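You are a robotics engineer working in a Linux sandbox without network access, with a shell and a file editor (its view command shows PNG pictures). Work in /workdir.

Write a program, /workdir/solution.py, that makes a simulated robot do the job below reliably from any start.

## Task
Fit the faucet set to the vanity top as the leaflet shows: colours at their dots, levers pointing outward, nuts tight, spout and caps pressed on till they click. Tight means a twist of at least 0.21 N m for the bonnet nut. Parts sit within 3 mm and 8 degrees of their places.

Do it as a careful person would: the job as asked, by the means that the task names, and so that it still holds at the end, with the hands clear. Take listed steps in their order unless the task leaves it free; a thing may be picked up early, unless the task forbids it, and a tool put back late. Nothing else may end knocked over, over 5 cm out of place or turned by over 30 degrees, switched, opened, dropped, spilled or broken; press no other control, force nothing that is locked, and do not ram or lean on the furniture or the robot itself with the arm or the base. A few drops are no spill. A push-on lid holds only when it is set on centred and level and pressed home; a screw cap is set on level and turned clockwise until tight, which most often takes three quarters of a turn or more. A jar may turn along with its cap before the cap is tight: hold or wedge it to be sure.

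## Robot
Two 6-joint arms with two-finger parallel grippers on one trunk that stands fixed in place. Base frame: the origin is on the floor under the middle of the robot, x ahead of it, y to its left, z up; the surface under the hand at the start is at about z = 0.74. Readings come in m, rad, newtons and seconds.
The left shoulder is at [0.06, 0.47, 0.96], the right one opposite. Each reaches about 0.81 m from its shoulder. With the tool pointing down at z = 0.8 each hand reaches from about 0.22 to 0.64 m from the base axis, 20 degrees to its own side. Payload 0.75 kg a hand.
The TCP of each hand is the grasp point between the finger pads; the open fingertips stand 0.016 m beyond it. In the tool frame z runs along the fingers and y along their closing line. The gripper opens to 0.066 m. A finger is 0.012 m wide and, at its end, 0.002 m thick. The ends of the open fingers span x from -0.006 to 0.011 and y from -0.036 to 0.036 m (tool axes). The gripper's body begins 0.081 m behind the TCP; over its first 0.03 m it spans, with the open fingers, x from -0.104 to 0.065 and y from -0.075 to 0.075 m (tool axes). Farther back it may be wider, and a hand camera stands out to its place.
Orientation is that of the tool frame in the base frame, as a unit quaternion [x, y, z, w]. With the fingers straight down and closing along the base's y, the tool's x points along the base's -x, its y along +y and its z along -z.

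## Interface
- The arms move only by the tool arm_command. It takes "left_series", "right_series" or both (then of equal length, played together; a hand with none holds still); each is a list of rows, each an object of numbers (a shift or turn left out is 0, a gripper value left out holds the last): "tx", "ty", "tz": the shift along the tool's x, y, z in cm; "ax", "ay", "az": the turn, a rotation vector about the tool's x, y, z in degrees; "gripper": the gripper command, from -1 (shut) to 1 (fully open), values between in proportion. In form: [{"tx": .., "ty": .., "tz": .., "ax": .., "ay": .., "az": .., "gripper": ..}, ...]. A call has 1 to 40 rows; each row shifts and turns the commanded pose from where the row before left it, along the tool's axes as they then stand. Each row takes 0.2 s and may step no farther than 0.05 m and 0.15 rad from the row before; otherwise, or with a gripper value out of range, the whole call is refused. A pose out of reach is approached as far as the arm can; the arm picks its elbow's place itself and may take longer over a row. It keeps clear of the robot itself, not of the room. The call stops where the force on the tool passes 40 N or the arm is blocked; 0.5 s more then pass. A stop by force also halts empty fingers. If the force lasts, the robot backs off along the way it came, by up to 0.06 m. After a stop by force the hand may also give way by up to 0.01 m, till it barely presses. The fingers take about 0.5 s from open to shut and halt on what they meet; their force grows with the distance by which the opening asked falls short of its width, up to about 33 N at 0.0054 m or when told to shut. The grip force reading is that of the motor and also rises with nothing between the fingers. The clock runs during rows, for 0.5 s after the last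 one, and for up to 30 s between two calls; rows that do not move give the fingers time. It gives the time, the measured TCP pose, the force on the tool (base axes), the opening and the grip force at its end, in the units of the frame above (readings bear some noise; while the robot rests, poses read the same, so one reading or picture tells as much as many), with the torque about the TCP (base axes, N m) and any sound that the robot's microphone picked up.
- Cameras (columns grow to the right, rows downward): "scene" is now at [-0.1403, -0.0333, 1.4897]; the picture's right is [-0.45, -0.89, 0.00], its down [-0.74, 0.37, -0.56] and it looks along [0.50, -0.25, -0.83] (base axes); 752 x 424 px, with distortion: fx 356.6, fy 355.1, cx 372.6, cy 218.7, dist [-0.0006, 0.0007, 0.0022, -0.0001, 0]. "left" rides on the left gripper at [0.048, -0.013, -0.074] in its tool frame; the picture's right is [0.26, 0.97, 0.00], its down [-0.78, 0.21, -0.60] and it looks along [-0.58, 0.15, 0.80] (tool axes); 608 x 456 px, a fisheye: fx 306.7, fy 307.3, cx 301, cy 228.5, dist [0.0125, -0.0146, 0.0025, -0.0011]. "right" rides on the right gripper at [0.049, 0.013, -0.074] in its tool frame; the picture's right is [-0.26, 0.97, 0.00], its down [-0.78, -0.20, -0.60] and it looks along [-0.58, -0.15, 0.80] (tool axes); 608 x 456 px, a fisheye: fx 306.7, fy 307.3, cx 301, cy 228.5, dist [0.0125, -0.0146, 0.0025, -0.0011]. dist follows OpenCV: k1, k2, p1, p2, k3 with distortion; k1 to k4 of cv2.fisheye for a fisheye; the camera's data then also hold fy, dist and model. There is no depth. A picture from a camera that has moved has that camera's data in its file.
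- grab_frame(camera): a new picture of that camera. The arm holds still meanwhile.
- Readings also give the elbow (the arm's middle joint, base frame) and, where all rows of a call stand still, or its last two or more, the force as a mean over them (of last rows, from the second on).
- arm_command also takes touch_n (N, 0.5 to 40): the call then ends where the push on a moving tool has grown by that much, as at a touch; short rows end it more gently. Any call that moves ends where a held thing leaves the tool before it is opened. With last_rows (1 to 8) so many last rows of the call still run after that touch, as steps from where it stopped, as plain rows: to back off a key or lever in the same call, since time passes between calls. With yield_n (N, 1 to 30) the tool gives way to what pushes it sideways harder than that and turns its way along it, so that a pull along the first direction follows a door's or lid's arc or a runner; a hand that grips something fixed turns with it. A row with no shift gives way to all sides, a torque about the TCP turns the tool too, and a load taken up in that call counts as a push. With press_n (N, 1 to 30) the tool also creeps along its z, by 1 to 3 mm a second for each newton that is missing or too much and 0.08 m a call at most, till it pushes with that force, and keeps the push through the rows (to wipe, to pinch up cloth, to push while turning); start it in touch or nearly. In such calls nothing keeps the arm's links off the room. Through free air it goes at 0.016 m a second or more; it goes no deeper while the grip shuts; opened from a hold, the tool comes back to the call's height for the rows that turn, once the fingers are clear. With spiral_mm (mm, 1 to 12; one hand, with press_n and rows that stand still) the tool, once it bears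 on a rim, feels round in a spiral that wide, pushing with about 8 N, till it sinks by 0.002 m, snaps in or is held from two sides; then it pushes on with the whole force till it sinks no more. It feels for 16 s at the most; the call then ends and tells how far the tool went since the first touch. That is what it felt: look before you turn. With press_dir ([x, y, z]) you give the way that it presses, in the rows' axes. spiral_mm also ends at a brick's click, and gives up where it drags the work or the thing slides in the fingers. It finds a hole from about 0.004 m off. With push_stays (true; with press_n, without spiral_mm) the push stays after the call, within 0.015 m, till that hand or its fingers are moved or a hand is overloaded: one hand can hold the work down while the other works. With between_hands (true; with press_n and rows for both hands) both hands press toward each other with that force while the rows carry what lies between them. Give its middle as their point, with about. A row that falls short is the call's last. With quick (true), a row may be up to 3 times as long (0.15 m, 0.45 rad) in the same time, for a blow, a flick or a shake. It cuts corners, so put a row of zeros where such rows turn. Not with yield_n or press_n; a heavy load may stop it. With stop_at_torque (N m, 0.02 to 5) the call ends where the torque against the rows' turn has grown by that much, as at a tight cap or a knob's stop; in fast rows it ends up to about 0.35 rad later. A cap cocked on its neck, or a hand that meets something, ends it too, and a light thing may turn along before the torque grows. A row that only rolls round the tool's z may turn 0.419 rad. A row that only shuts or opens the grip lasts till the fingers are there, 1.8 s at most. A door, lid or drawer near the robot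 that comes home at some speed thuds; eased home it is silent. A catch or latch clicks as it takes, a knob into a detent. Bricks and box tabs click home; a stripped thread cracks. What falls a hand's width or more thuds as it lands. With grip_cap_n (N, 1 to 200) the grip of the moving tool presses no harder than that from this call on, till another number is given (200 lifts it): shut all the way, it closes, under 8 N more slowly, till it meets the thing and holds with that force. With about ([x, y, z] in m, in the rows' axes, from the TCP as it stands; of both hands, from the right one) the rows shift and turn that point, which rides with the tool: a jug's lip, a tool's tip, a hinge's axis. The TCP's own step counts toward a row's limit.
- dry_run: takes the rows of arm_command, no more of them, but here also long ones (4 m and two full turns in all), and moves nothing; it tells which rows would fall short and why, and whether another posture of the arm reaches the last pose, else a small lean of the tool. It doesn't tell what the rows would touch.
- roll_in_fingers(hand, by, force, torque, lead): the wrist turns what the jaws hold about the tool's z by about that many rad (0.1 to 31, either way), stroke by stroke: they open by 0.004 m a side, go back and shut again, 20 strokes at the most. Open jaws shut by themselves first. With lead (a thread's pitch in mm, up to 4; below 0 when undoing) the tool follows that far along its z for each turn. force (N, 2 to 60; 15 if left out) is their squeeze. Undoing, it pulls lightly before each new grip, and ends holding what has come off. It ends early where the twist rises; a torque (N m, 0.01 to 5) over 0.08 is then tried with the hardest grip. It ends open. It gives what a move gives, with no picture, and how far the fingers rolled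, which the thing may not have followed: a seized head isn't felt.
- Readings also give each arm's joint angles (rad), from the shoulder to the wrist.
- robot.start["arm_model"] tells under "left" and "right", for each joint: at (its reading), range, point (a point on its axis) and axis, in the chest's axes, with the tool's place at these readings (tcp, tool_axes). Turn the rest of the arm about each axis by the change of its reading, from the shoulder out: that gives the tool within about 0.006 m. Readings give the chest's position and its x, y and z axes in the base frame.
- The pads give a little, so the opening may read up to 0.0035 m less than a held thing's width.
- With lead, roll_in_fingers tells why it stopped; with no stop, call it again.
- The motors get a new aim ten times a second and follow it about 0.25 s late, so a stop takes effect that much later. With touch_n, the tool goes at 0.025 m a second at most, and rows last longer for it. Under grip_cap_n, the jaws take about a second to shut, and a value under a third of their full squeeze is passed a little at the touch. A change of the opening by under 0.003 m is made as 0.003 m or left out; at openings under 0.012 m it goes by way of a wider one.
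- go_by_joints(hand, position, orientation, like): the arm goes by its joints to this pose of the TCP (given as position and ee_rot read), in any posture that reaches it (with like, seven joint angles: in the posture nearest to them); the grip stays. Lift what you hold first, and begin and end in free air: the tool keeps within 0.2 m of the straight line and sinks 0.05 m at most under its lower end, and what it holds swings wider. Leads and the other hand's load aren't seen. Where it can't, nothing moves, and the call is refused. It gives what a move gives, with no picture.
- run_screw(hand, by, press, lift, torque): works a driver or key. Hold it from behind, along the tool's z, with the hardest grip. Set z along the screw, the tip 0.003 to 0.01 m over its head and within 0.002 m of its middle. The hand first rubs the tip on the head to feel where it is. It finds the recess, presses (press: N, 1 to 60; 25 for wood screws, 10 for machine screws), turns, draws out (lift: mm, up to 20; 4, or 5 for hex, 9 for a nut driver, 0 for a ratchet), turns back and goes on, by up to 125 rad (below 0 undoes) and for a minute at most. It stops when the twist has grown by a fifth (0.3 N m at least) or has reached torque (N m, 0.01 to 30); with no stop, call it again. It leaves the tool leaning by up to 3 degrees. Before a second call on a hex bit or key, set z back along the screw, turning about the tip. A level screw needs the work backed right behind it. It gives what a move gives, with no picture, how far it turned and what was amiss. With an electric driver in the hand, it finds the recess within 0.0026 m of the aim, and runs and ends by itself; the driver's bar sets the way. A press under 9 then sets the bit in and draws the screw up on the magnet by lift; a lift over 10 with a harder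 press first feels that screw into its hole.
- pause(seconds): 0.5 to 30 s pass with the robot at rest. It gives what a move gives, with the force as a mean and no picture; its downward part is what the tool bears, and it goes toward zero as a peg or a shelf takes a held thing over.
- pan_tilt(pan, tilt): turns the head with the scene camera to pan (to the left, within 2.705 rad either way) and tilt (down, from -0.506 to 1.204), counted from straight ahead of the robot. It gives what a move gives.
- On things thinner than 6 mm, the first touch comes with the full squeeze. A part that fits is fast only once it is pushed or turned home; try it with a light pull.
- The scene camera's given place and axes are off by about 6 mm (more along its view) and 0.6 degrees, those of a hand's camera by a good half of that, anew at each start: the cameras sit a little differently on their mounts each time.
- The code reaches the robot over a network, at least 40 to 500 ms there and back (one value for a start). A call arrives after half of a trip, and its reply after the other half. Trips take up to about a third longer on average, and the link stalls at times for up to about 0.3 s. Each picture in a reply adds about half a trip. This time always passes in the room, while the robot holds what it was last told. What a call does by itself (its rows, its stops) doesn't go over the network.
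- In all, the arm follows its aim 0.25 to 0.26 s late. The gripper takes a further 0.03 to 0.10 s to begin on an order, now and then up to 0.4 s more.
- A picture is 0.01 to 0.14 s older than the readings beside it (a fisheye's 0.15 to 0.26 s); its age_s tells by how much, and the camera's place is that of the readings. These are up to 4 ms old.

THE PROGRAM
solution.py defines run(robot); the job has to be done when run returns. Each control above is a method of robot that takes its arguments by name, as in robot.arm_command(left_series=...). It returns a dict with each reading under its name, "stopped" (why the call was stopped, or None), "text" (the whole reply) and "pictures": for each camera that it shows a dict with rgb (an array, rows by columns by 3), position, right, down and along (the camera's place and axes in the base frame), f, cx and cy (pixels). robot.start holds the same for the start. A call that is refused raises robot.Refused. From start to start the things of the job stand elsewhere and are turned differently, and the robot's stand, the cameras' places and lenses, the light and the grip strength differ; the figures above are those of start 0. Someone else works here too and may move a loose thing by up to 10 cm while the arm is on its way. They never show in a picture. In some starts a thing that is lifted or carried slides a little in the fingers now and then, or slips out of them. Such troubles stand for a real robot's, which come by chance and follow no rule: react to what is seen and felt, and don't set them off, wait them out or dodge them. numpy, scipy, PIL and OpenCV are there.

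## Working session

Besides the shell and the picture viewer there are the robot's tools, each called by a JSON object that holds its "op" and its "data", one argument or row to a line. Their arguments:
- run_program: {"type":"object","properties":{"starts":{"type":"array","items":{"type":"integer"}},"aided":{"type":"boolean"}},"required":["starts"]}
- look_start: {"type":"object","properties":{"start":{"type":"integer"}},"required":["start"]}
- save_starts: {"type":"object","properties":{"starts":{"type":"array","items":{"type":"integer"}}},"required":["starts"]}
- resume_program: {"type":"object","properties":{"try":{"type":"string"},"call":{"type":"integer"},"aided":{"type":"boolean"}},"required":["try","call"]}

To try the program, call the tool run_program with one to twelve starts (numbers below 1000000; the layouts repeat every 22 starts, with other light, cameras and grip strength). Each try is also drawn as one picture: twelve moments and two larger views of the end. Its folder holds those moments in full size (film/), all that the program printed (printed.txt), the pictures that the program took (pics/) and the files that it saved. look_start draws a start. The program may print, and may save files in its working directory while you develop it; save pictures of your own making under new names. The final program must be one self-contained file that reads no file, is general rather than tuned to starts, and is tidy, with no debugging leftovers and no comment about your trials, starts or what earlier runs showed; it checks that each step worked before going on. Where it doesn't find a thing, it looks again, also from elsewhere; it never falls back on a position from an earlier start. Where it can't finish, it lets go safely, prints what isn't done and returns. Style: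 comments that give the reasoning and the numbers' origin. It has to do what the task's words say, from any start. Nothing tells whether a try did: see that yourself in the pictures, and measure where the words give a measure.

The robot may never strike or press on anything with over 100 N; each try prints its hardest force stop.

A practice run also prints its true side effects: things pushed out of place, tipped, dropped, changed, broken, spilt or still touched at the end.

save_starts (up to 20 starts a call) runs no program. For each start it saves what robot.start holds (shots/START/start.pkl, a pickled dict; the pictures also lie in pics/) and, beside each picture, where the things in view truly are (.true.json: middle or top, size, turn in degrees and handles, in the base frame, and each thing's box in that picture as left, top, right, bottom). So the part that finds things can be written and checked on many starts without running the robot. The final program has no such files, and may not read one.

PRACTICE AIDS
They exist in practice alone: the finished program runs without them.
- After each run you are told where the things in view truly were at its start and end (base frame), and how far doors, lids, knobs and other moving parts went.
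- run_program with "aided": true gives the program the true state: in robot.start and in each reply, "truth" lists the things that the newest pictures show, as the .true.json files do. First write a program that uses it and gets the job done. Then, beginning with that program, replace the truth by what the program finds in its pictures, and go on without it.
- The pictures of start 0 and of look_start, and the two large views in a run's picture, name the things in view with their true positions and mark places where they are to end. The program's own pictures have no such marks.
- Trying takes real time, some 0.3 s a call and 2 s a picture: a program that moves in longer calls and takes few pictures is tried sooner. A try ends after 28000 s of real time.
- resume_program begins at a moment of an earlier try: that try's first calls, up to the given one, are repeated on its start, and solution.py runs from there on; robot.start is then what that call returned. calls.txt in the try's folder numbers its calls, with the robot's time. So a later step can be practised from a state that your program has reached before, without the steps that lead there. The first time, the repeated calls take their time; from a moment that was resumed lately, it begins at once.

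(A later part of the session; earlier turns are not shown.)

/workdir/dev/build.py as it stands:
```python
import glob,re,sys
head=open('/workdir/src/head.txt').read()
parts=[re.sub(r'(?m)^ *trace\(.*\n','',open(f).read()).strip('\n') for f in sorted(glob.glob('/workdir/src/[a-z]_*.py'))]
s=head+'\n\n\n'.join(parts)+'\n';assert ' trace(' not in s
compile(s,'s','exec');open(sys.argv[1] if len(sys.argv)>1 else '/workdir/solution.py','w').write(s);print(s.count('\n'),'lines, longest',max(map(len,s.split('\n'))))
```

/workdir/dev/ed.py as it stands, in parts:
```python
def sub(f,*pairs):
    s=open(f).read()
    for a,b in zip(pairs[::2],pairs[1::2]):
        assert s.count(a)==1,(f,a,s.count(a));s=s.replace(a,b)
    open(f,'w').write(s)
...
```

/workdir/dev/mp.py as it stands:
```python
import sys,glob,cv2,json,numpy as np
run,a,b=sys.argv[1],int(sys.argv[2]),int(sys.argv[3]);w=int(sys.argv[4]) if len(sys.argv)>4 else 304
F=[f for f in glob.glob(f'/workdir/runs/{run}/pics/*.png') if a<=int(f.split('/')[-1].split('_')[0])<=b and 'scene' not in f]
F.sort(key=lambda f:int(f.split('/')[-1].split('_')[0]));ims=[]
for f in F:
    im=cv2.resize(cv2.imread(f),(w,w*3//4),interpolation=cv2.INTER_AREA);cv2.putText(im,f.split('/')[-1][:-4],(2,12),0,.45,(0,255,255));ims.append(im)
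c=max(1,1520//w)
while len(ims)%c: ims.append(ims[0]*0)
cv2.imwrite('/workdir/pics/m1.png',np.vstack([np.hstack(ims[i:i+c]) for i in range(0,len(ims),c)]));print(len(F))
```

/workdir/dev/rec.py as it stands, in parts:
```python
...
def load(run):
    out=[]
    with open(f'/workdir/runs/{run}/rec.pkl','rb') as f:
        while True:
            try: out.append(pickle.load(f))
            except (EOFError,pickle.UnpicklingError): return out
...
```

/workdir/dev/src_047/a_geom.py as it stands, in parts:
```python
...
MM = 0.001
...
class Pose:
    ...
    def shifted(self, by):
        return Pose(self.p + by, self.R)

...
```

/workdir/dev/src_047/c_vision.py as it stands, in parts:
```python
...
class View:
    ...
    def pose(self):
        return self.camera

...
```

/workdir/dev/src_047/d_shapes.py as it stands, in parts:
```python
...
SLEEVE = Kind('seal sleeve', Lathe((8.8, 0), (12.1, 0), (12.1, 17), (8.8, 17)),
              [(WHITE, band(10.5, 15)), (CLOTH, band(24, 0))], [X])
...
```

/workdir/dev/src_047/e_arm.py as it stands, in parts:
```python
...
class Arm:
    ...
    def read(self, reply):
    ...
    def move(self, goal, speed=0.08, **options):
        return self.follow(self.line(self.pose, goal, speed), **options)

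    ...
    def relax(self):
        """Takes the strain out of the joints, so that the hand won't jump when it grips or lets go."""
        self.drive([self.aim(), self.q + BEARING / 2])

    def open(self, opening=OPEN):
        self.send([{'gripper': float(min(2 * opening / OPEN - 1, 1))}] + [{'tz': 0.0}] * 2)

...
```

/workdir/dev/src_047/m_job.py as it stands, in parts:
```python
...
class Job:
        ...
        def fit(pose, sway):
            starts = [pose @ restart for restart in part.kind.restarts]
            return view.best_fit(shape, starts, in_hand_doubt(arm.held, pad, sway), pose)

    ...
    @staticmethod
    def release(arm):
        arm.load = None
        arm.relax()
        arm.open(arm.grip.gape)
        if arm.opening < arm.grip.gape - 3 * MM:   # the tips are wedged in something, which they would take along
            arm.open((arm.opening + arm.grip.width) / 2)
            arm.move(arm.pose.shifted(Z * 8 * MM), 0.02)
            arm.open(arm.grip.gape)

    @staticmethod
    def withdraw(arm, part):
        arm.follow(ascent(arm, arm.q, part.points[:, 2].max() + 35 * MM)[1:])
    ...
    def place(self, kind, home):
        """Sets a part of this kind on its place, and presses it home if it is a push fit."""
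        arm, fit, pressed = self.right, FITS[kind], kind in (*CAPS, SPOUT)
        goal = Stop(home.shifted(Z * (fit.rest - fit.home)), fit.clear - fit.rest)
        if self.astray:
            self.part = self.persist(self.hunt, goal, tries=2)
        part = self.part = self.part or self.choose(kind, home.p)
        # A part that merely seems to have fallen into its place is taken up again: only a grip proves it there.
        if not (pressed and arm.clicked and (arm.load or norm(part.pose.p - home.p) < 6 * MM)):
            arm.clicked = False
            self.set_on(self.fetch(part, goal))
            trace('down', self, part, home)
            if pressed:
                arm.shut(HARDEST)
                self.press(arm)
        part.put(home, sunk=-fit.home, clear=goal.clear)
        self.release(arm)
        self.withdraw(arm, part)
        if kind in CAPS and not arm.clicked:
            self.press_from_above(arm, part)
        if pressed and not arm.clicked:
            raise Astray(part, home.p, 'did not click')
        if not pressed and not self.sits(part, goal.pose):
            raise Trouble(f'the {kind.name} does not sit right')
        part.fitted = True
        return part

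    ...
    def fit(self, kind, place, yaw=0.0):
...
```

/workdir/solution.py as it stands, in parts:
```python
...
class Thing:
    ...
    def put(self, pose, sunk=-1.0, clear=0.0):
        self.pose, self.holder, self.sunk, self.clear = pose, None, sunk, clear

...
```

View /workdir/pics/m312.png

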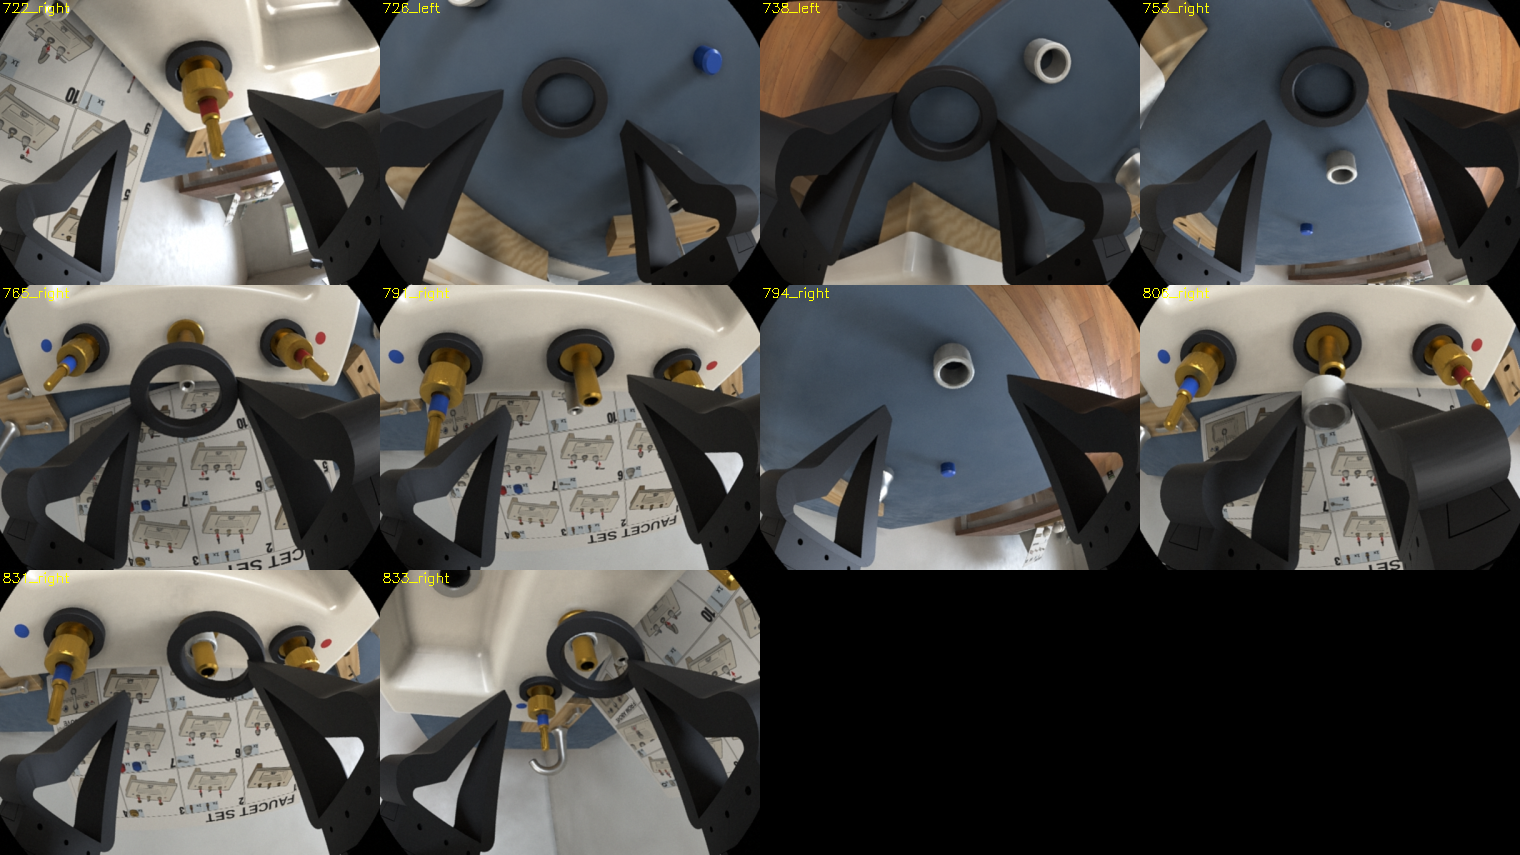

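View /workdir/pics/m321.png

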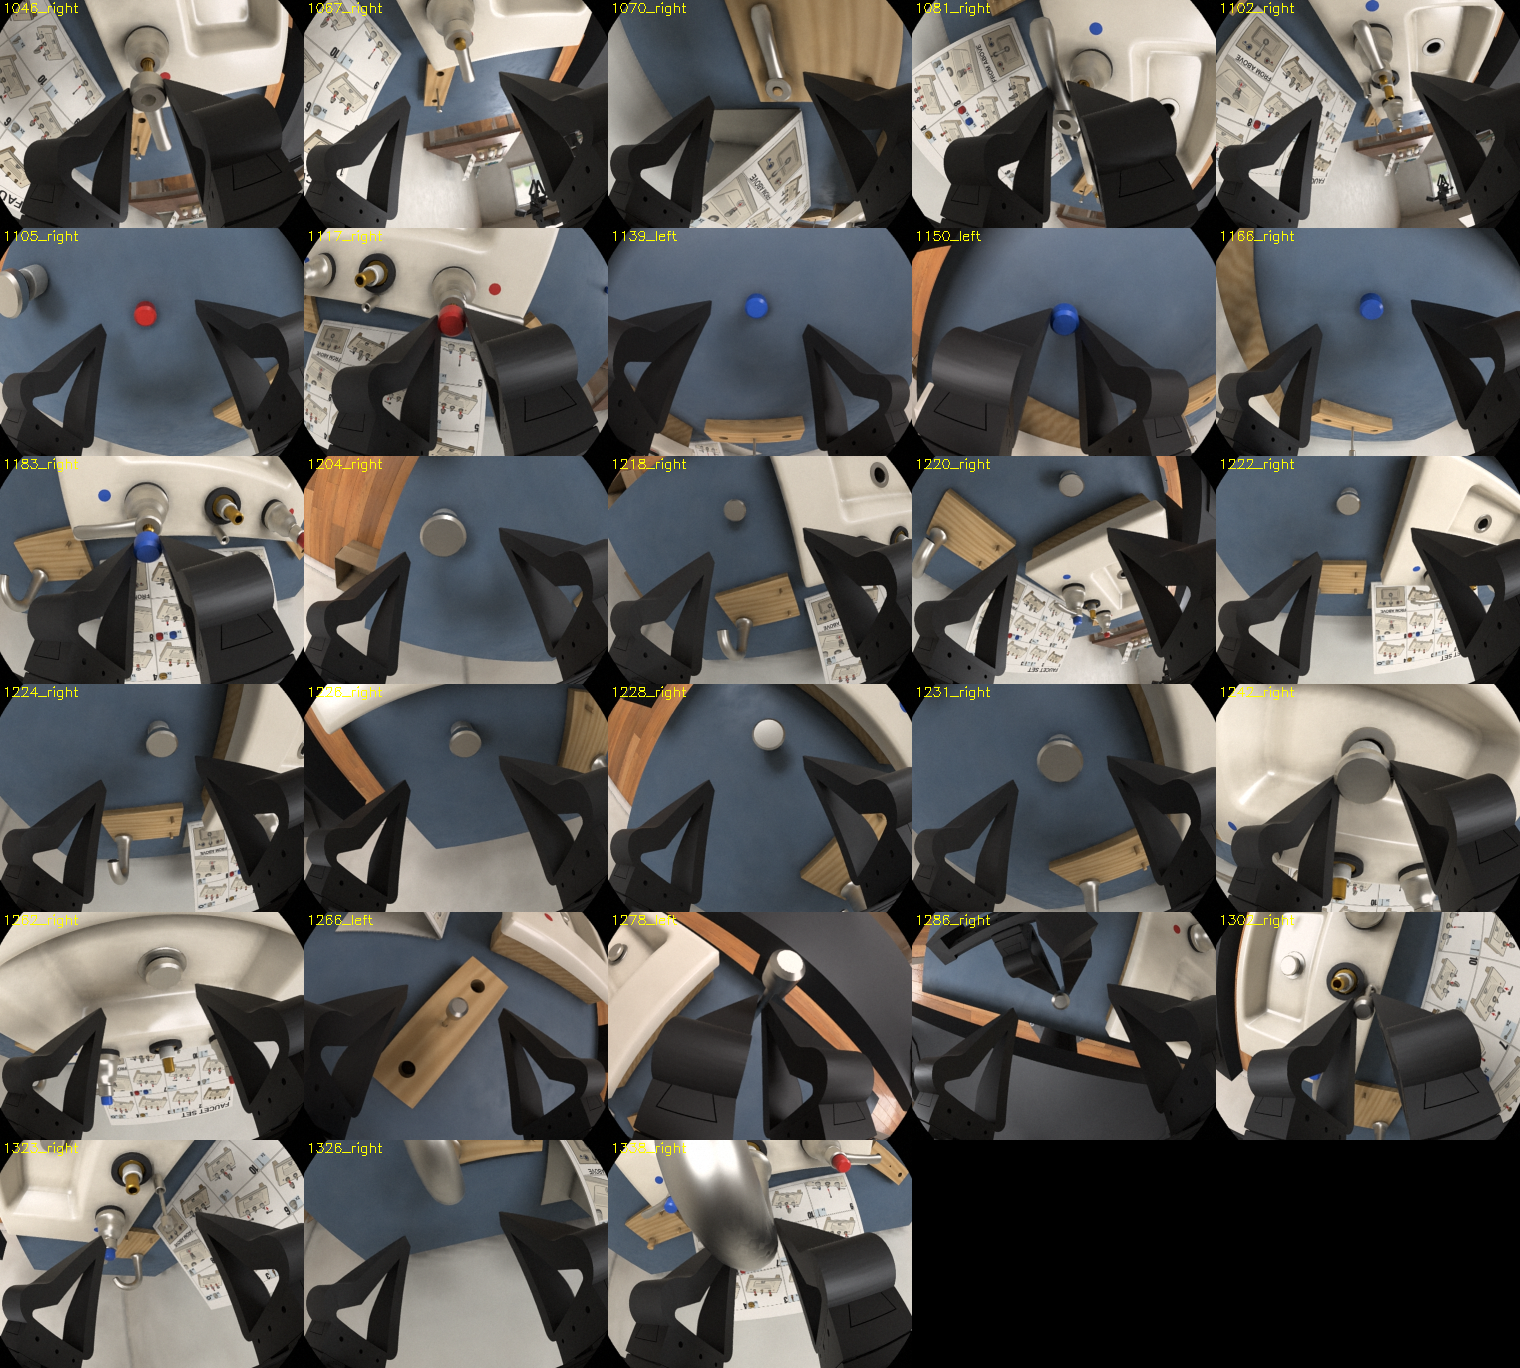

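```bash
cd /workdir; python3 dev/mp.py 047_start321 143 402 253; sed -n 770,800p runs/047_start312/calls.txt | tr '\n' ';'; echo; for d in runs/04[0-3]_start* runs/03[5-9]_start*; do [ -f $d/out.txt ] && awk -v d=$d '/PLAN seal sleeve/{p=$0} /hand [0-9]/{h=$0} / lower /{l=$0} /done seal sleeve/{sub(/.*tilt/,"tilt",p); sub(/ q .*/,"",p); sub(/.*hand [0-9.\/]* /,"",h); sub(/ d .*/,"",h); n=split(l,a,"("); print d,p,h,"(" a[n]}' $d/out.txt; done | head -40; grep -n "def hand_points" -B22 -A10 src/*.py | cut -c1-170 | head -60
```

```text
27
770 1486.5 s arm_command;771 1486.8 s grab_frame;772 1491.8 s arm_command;773 1492.0 s grab_frame;774 1498.4 s arm_command;775 1502.5 s arm_command;776 1507.3 s arm_command;777 1507.5 s grab_frame;778 1509.4 s arm_command;779 1511.1 s arm_command;780 1512.6 s arm_command;781 1514.1 s arm_command;782 1515.4 s arm_command;783 1516.7 s arm_command;784 1519.2 s arm_command;785 1521.4 s arm_command;786 1522.9 s arm_command;787 1525.4 s arm_command;788 1525.6 s grab_frame;789 1528.2 s arm_command;790 1529.7 s arm_command;791 1531.2 s arm_command;792 1532.5 s arm_command;793 1533.9 s arm_command;794 1535.2 s arm_command;795 1536.5 s arm_command;796 1537.8 s arm_command;797 1539.2 s arm_command;798 1540.7 s arm_command;799 1542.2 s arm_command;800 1543.9 s arm_command;
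runs/035_start130 tilt 0/0 (4.1 -0.1 10.4) (0.4 0.6 -2.1)6
runs/038_start134 tilt 0/0 (2.8 -0.2 13.7) (1.2 0.4 -0.2)4
runs/038_start135 tilt -16/0 (4.2 -0.2 13.3) (-0.1 0.1 -0.0)6
runs/038_start138 tilt -8/0 (3.2 -0.2 11.9) (0.7 1.2 -0.8)8
runs/038_start139 tilt 0/0 (3.2 -0.2 9.1) (1.6 0.9 -1.1)4
runs/038_start140 tilt -8/0 (4.7 -0.2 13.8) (0.9 0.3 -1.3)6
runs/038_start141 tilt 16/0 (2.9 -0.2 12.8) (1.3 0.4 -0.6)3
runs/038_start142 tilt 8/0 (3.9 -0.5 12.7) (0.7 0.2 -0.9)4
runs/038_start143 tilt 0/0 (1.2 -0.0 11.5) (-0.1 0.1 -0.0)4
runs/038_start144 tilt -8/0 (4.0 -0.1 12.1) (0.4 -0.1 -0.8)8
runs/038_start145 tilt 0/0 (5.5 -0.1 11.8) (0.9 0.6 -0.4)5
runs/039_start132 tilt 8/0 (2.9 -0.2 10.0) (0.7 0.3 -0.9)5
runs/039_start133 tilt 24/0 (3.9 -0.3 12.8) (1.2 0.2 -1.1)4
runs/039_start139 tilt 0/0 (3.1 -0.2 12.9) (1.3 0.9 -0.9)4
runs/039_start146 tilt 0/0 (5.0 -0.1 14.3) (0.5 -0.5 -0.3)5
runs/039_start147 tilt 32/0 (6.3 -0.4 11.9) (0.5 -0.6 -2.3)5
runs/039_start148 tilt 0/0 (3.7 -0.1 10.3) (0.1 0.3 -0.4)5
runs/039_start149 tilt 24/0 (1.3 -0.3 12.5) (1.5 0.5 -0.8)5
runs/039_start150 tilt 0/0 (4.2 -0.1 11.9) (0.7 0.0 0.1)4
runs/039_start151 tilt 8/0 (5.1 -0.2 11.6) (1.6 -0.0 -0.4)3
runs/039_start152 tilt 8/0 (5.6 -0.1 13.6) (1.4 0.4 -0.4)5
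runs/039_start153 tilt 8/0 (5.6 -0.2 12.3) (1.1 -0.1 -1.0)6
runs/039_start154 tilt 8/0 (6.0 -0.2 12.9) (0.9 0.1 -1.1)6
src/f_room.py-1-# ---------------------------------------------------------------- room to move
src/f_room.py-2-
src/f_room.py-3-def filled(corners, spacing):
src/f_room.py-4-    """Points on the lines between all corners of a convex body."""
src/f_room.py-5-    return np.concatenate([np.linspace(a, b, int(norm(a - b) / spacing) + 2)
src/f_room.py-6-                           for a, b in itertools.combinations(corners, 2)])
src/f_room.py-7-
src/f_room.py-8-
src/f_room.py-9-# The hand behind its fingers: the fingers' rail, the camera, the housing opposite it, the wrist.
src/f_room.py-10-# All are taken to begin 5 mm early, as the hand may come that much lower than planned.
src/f_room.py-11-HAND_BODY = [filled(box(*spans), 18 * MM) for spans in (
src/f_room.py-12-    ((-20, 20), (-75, 75), (-76, -111)), ((35, 65), (-28, 28), (-66, -105)),
src/f_room.py-13-    ((-104, -30), (-32, 32), (-95, -145)), ((-35, 35), (-35, 35), (-111, -240)))]
src/f_room.py-14-FINGER_POINTS = np.r_[filled(np.r_[FINGER_BLADE, [(-5 * MM, 1 * MM, 16 * MM)]], 8 * MM), FINGER_ROOT]
src/f_room.py-15-VANITY_BODIES = ([filled(rim, 8 * MM) for rim in RIMS] + [BASIN]
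src/f_room.py-16-                 + [shape.hull() + place for shape, place in VANITY.members if isinstance(shape, Lathe)])
src/f_room.py-17-
src/f_room.py-18-
src/f_room.py-19-def hand_bodies(opening):
src/f_room.py-20-    return HAND_BODY + fingers(FINGER_POINTS, opening)
src/f_room.py-21-
src/f_room.py-22-
src/f_room.py:23:def hand_points(opening):
src/f_room.py-24-    return np.concatenate(hand_bodies(opening))
src/f_room.py-25-
src/f_room.py-26-
src/f_room.py-27-class Terrain:
src/f_room.py-28-    """A map of how high things stand on and round the table."""
src/f_room.py-29-    CELL, CORNER, SIZE = 2 * MM, np.array([-0.2, -1.1]), (600, 900)
src/f_room.py-30-
src/f_room.py-31-    def __init__(self, bodies):
src/f_room.py-32-        slices = []
src/f_room.py-33-        for points in bodies:
```

View /workdir/pics/m1.png

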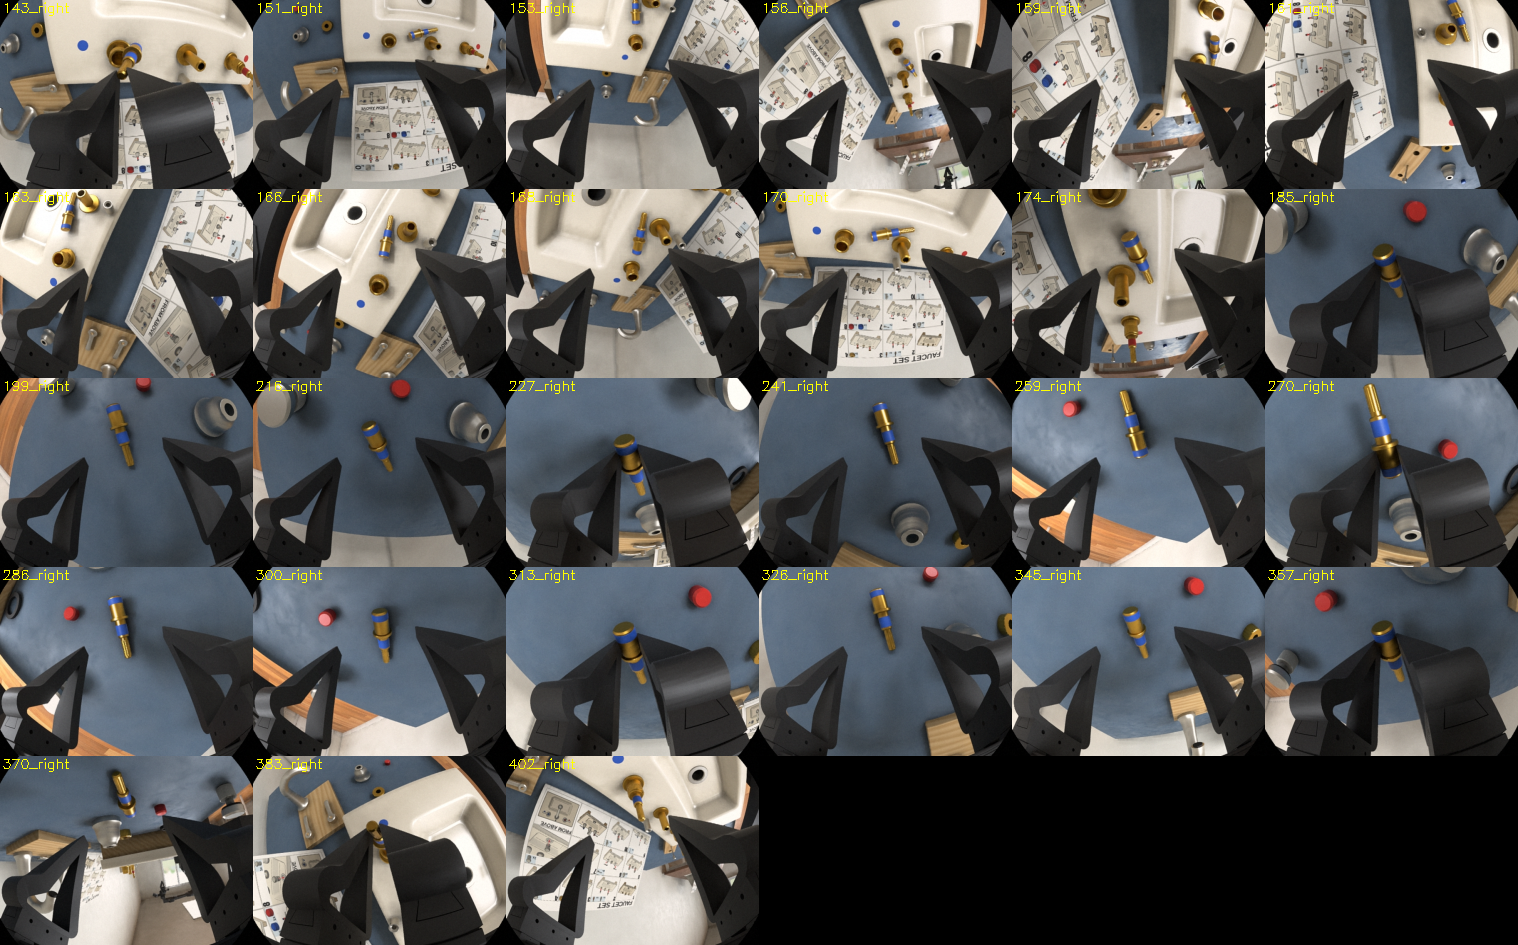

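```bash
cd /workdir; awk 'NR>=788&&NR<=816{printf "%s %.1f %s; ",$1,$2-p,$4} {p=$2}' runs/047_start312/calls.txt; echo; python3 - <<'EOF'
import cv2,numpy as np
ims=[cv2.resize(cv2.imread(f'runs/047_start312/pics/{n}_right.png')[20:260,200:520],None,fx=1.55,fy=1.55,interpolation=cv2.INTER_CUBIC) for n in (806,831,833)]
cv2.imwrite('pics/m1.png',np.clip(np.hstack(ims).astype(float)**.7*5.6,0,255))
EOF
sed -n 27,64p src/f_room.py; sed -n 1,40p src/e_arm.py | grep -n -i "finger" 
```

```text
788 0.2 grab_frame; 789 2.6 arm_command; 790 1.5 arm_command; 791 1.5 arm_command; 792 1.3 arm_command; 793 1.4 arm_command; 794 1.3 arm_command; 795 1.3 arm_command; 796 1.3 arm_command; 797 1.4 arm_command; 798 1.5 arm_command; 799 1.5 arm_command; 800 1.7 arm_command; 801 4.4 arm_command; 802 5.6 arm_command; 803 0.2 grab_frame; 804 6.1 arm_command; 805 3.5 arm_command; 806 1.5 arm_command; 807 0.2 grab_frame; 808 5.6 arm_command; 809 0.2 grab_frame; 810 4.2 arm_command; 811 0.2 grab_frame; 812 15.2 arm_command; 813 0.2 grab_frame; 814 3.4 arm_command; 815 0.2 grab_frame; 816 4.4 arm_command; 
class Terrain:
    """A map of how high things stand on and round the table."""
    CELL, CORNER, SIZE = 2 * MM, np.array([-0.2, -1.1]), (600, 900)

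    def __init__(self, bodies):
        slices = []
        for points in bodies:
            levels = np.linspace(points[:, 2].min(), points[:, 2].max(), 16)
            slices += [(top, points[points[:, 2] >= foot - 1e-9]) for foot, top in zip(levels, levels[1:])]
        self.heights = np.full(self.SIZE, TABLE, np.float32)
        for top, points in sorted(slices, key=lambda piece: piece[0]):
            cv2.fillConvexPoly(self.heights, cv2.convexHull(np.int32(np.c_[self.cells(points)[::-1]])), top)
        self.widened = {0: self.heights}

    def pare(self):
        """Takes all things to be a little slimmer and lower, which lets the fingers graze them."""
        self.heights = cv2.erode(self.heights, np.ones((3, 3))) - 0.7 * MM
        self.widened = {0: self.heights}

    def cells(self, points):
        cells = np.clip((points[..., :2] - self.CORNER) / self.CELL + 0.5, 0, np.subtract(self.SIZE, 1))
        return cells[..., 0].astype(int), cells[..., 1].astype(int)

    def height(self, points, margin=0):
        """The greatest height within the margin round each point."""
        if margin not in self.widened:
            size = 2 * round(margin / self.CELL) + 1
            brush = cv2.getStructuringElement(cv2.MORPH_ELLIPSE, (size, size))
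            self.widened[margin] = cv2.dilate(self.heights, brush)
        return self.widened[margin][self.cells(points)]

    def headroom(self, points, margin):
        return (points[:, 2] - self.height(points, margin)).min()

    def leeway(self, points):
        """The least shift aside that takes the points well away from all walls, if there is one."""
        shifts = sorted(grid(20 * MM, 4 * MM), key=norm)
        return next((shift for shift in shifts if self.headroom(points + shift, 12 * MM) > 0), ORIGIN)
30:# Silhouette edges of a finger and corners of its blade and root, in mm in the tool frame with y
32:FINGER_EDGES = (((-0.5, 0.0, 17.5), (-22.8, 6.1, -44.5), 24), ((9.0, 0.3, 16.1), (3.6, 0.1, 15.8), 6),
34:FINGER_BLADE = np.array([(11, 0, 16), (1.5, 0, 16), (10, 2.5, 16), (22, 5.5, -38), (20, 24.5, -37),
36:FINGER_ROOT = np.array([(x, y, z) for y in (6.5, 25) for x, z in
40:def fingers(points, opening):[ WARN:0@0.145] global loadsave.cpp:1063 imwrite_ Unsupported depth image for selected encoder is fallbacked to CV_8U.
```

View /workdir/pics/m1.png

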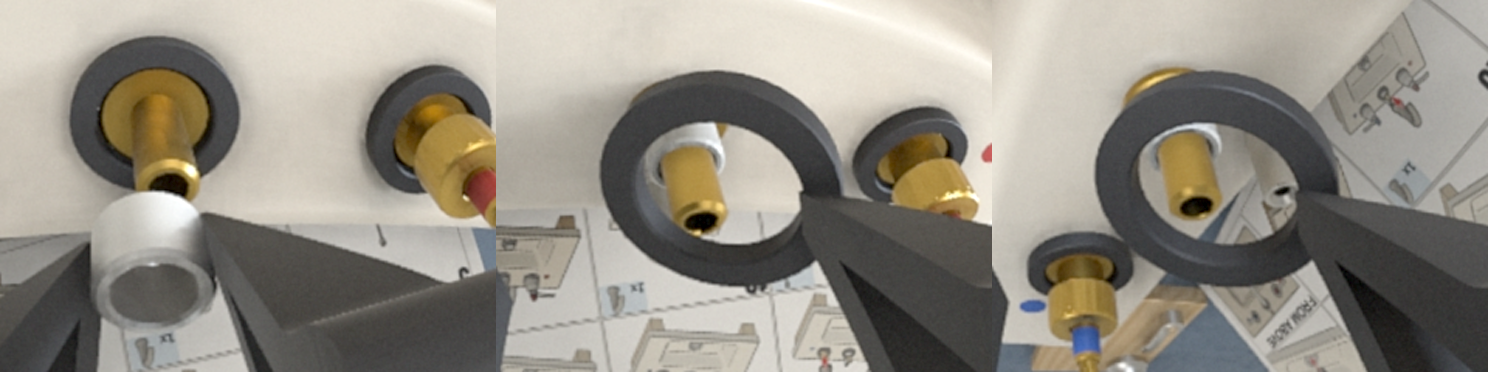

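```bash
cd /workdir; cat > /tmp/e2.py <<'EOF'
exec(open('dev/ed.py').read())
sub('src/m_job.py',
'''    def release(arm):
        arm.load = None
        arm.relax()
        arm.open(arm.grip.gape)
        if arm.opening < arm.grip.gape - 3 * MM:   # the tips are wedged in something, which they would take along
            arm.open((arm.opening + arm.grip.width) / 2)
            arm.move(arm.pose.shifted(Z * 8 * MM), 0.02)
''','''    def release(arm):
        """Tips that open inside something would take it along, so they first rise out of it. Round
        the sleeve, the base ring leaves them only 4 mm a side, and its rubber may give way unfelt."""
        hemmed, arm.load = arm.load and arm.load.kind is SLEEVE, None
        arm.relax()
        if not hemmed:
            arm.open(arm.grip.gape)
        if arm.opening < arm.grip.gape - 3 * MM:
            arm.open(arm.grip.width + 4.5 * MM)
            arm.move(arm.pose.shifted(Z * 10 * MM), 0.02)
''')
EOF
python3 /tmp/e2.py; grep -n "release(" src/m_job.py; grep -n "def set_down" -A10 src/m_job.py
```

```text
223:            self.release(arm)
229:            self.release(self.left)
262:    def release(arm):
285:        self.release(arm)
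395:        self.release(arm)
453:        self.release(arm)
470:                self.release(arm)
278:    def set_down(self, carry):
279-        arm, part = carry.arm, carry.arm.load
280-        self.lower(arm, carry.end.p, 5 * MM, arm.free_push())
281-        part.put(Pose([*arm.pose(arm.held.p)[:2], carry.end.p[2]], carry.end.R))
282-        if carry.stop.dangling:
283-            poses, part.pose = laying(arm.pose, arm.pose @ arm.held), laid(arm.pose @ arm.held)
284-            arm.follow([q for start, end in zip(poses, poses[1:]) for q in arm.line(start, end, 0.06)])
285-        self.release(arm)
286-        self.withdraw(arm, part)
287-
288-    def fetch(self, part, goal):
```

```bash
cd /workdir; cat > /tmp/e3.py <<'EOF'
exec(open('dev/ed.py').read())
sub('src/m_job.py',
'''    def release(arm):
        """Tips that open inside something would take it along, so they first rise out of it. Round
        the sleeve, the base ring leaves them only 4 mm a side, and its rubber may give way unfelt."""
        hemmed, arm.load = arm.load and arm.load.kind is SLEEVE, None
''','''    def release(arm, hemmed=False):
        """Tips that open inside something would take it along, so they first rise out of it."""
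        arm.load = None
''',
'''        part.put(home, sunk=-fit.home, clear=goal.clear)
        self.release(arm)
''','''        part.put(home, sunk=-fit.home, clear=goal.clear)
        self.release(arm, hemmed=kind is SLEEVE)   # its base ring is 4 mm from the tips, and too soft to be felt
''')
EOF
python3 /tmp/e3.py; python3 dev/build.py; python3 -c "import solution"; diff dev/built_2205.py solution.py; rm -rf dev/src_048; cp -r src dev/src_048; cp solution.py dev/built_048.py
```

```text
2271 lines, longest 120
2005c2005,2006
<     def release(arm):
---
>     def release(arm, hemmed=False):
>         """Tips that open inside something would take it along, so they first rise out of it."""
2008,2011c2009,2013
<         arm.open(arm.grip.gape)
<         if arm.opening < arm.grip.gape - 3 * MM:   # the tips are wedged in something, which they would take along
<             arm.open((arm.opening + arm.grip.width) / 2)
<             arm.move(arm.pose.shifted(Z * 8 * MM), 0.02)
---
>         if not hemmed:
>             arm.open(arm.grip.gape)
>         if arm.opening < arm.grip.gape - 3 * MM:
>             arm.open(arm.grip.width + 4.5 * MM)
>             arm.move(arm.pose.shifted(Z * 10 * MM), 0.02)
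2187c2189
<         self.release(arm)
---
>         self.release(arm, hemmed=kind is SLEEVE)   # its base ring is 4 mm from the tips, and too soft to be felt
```

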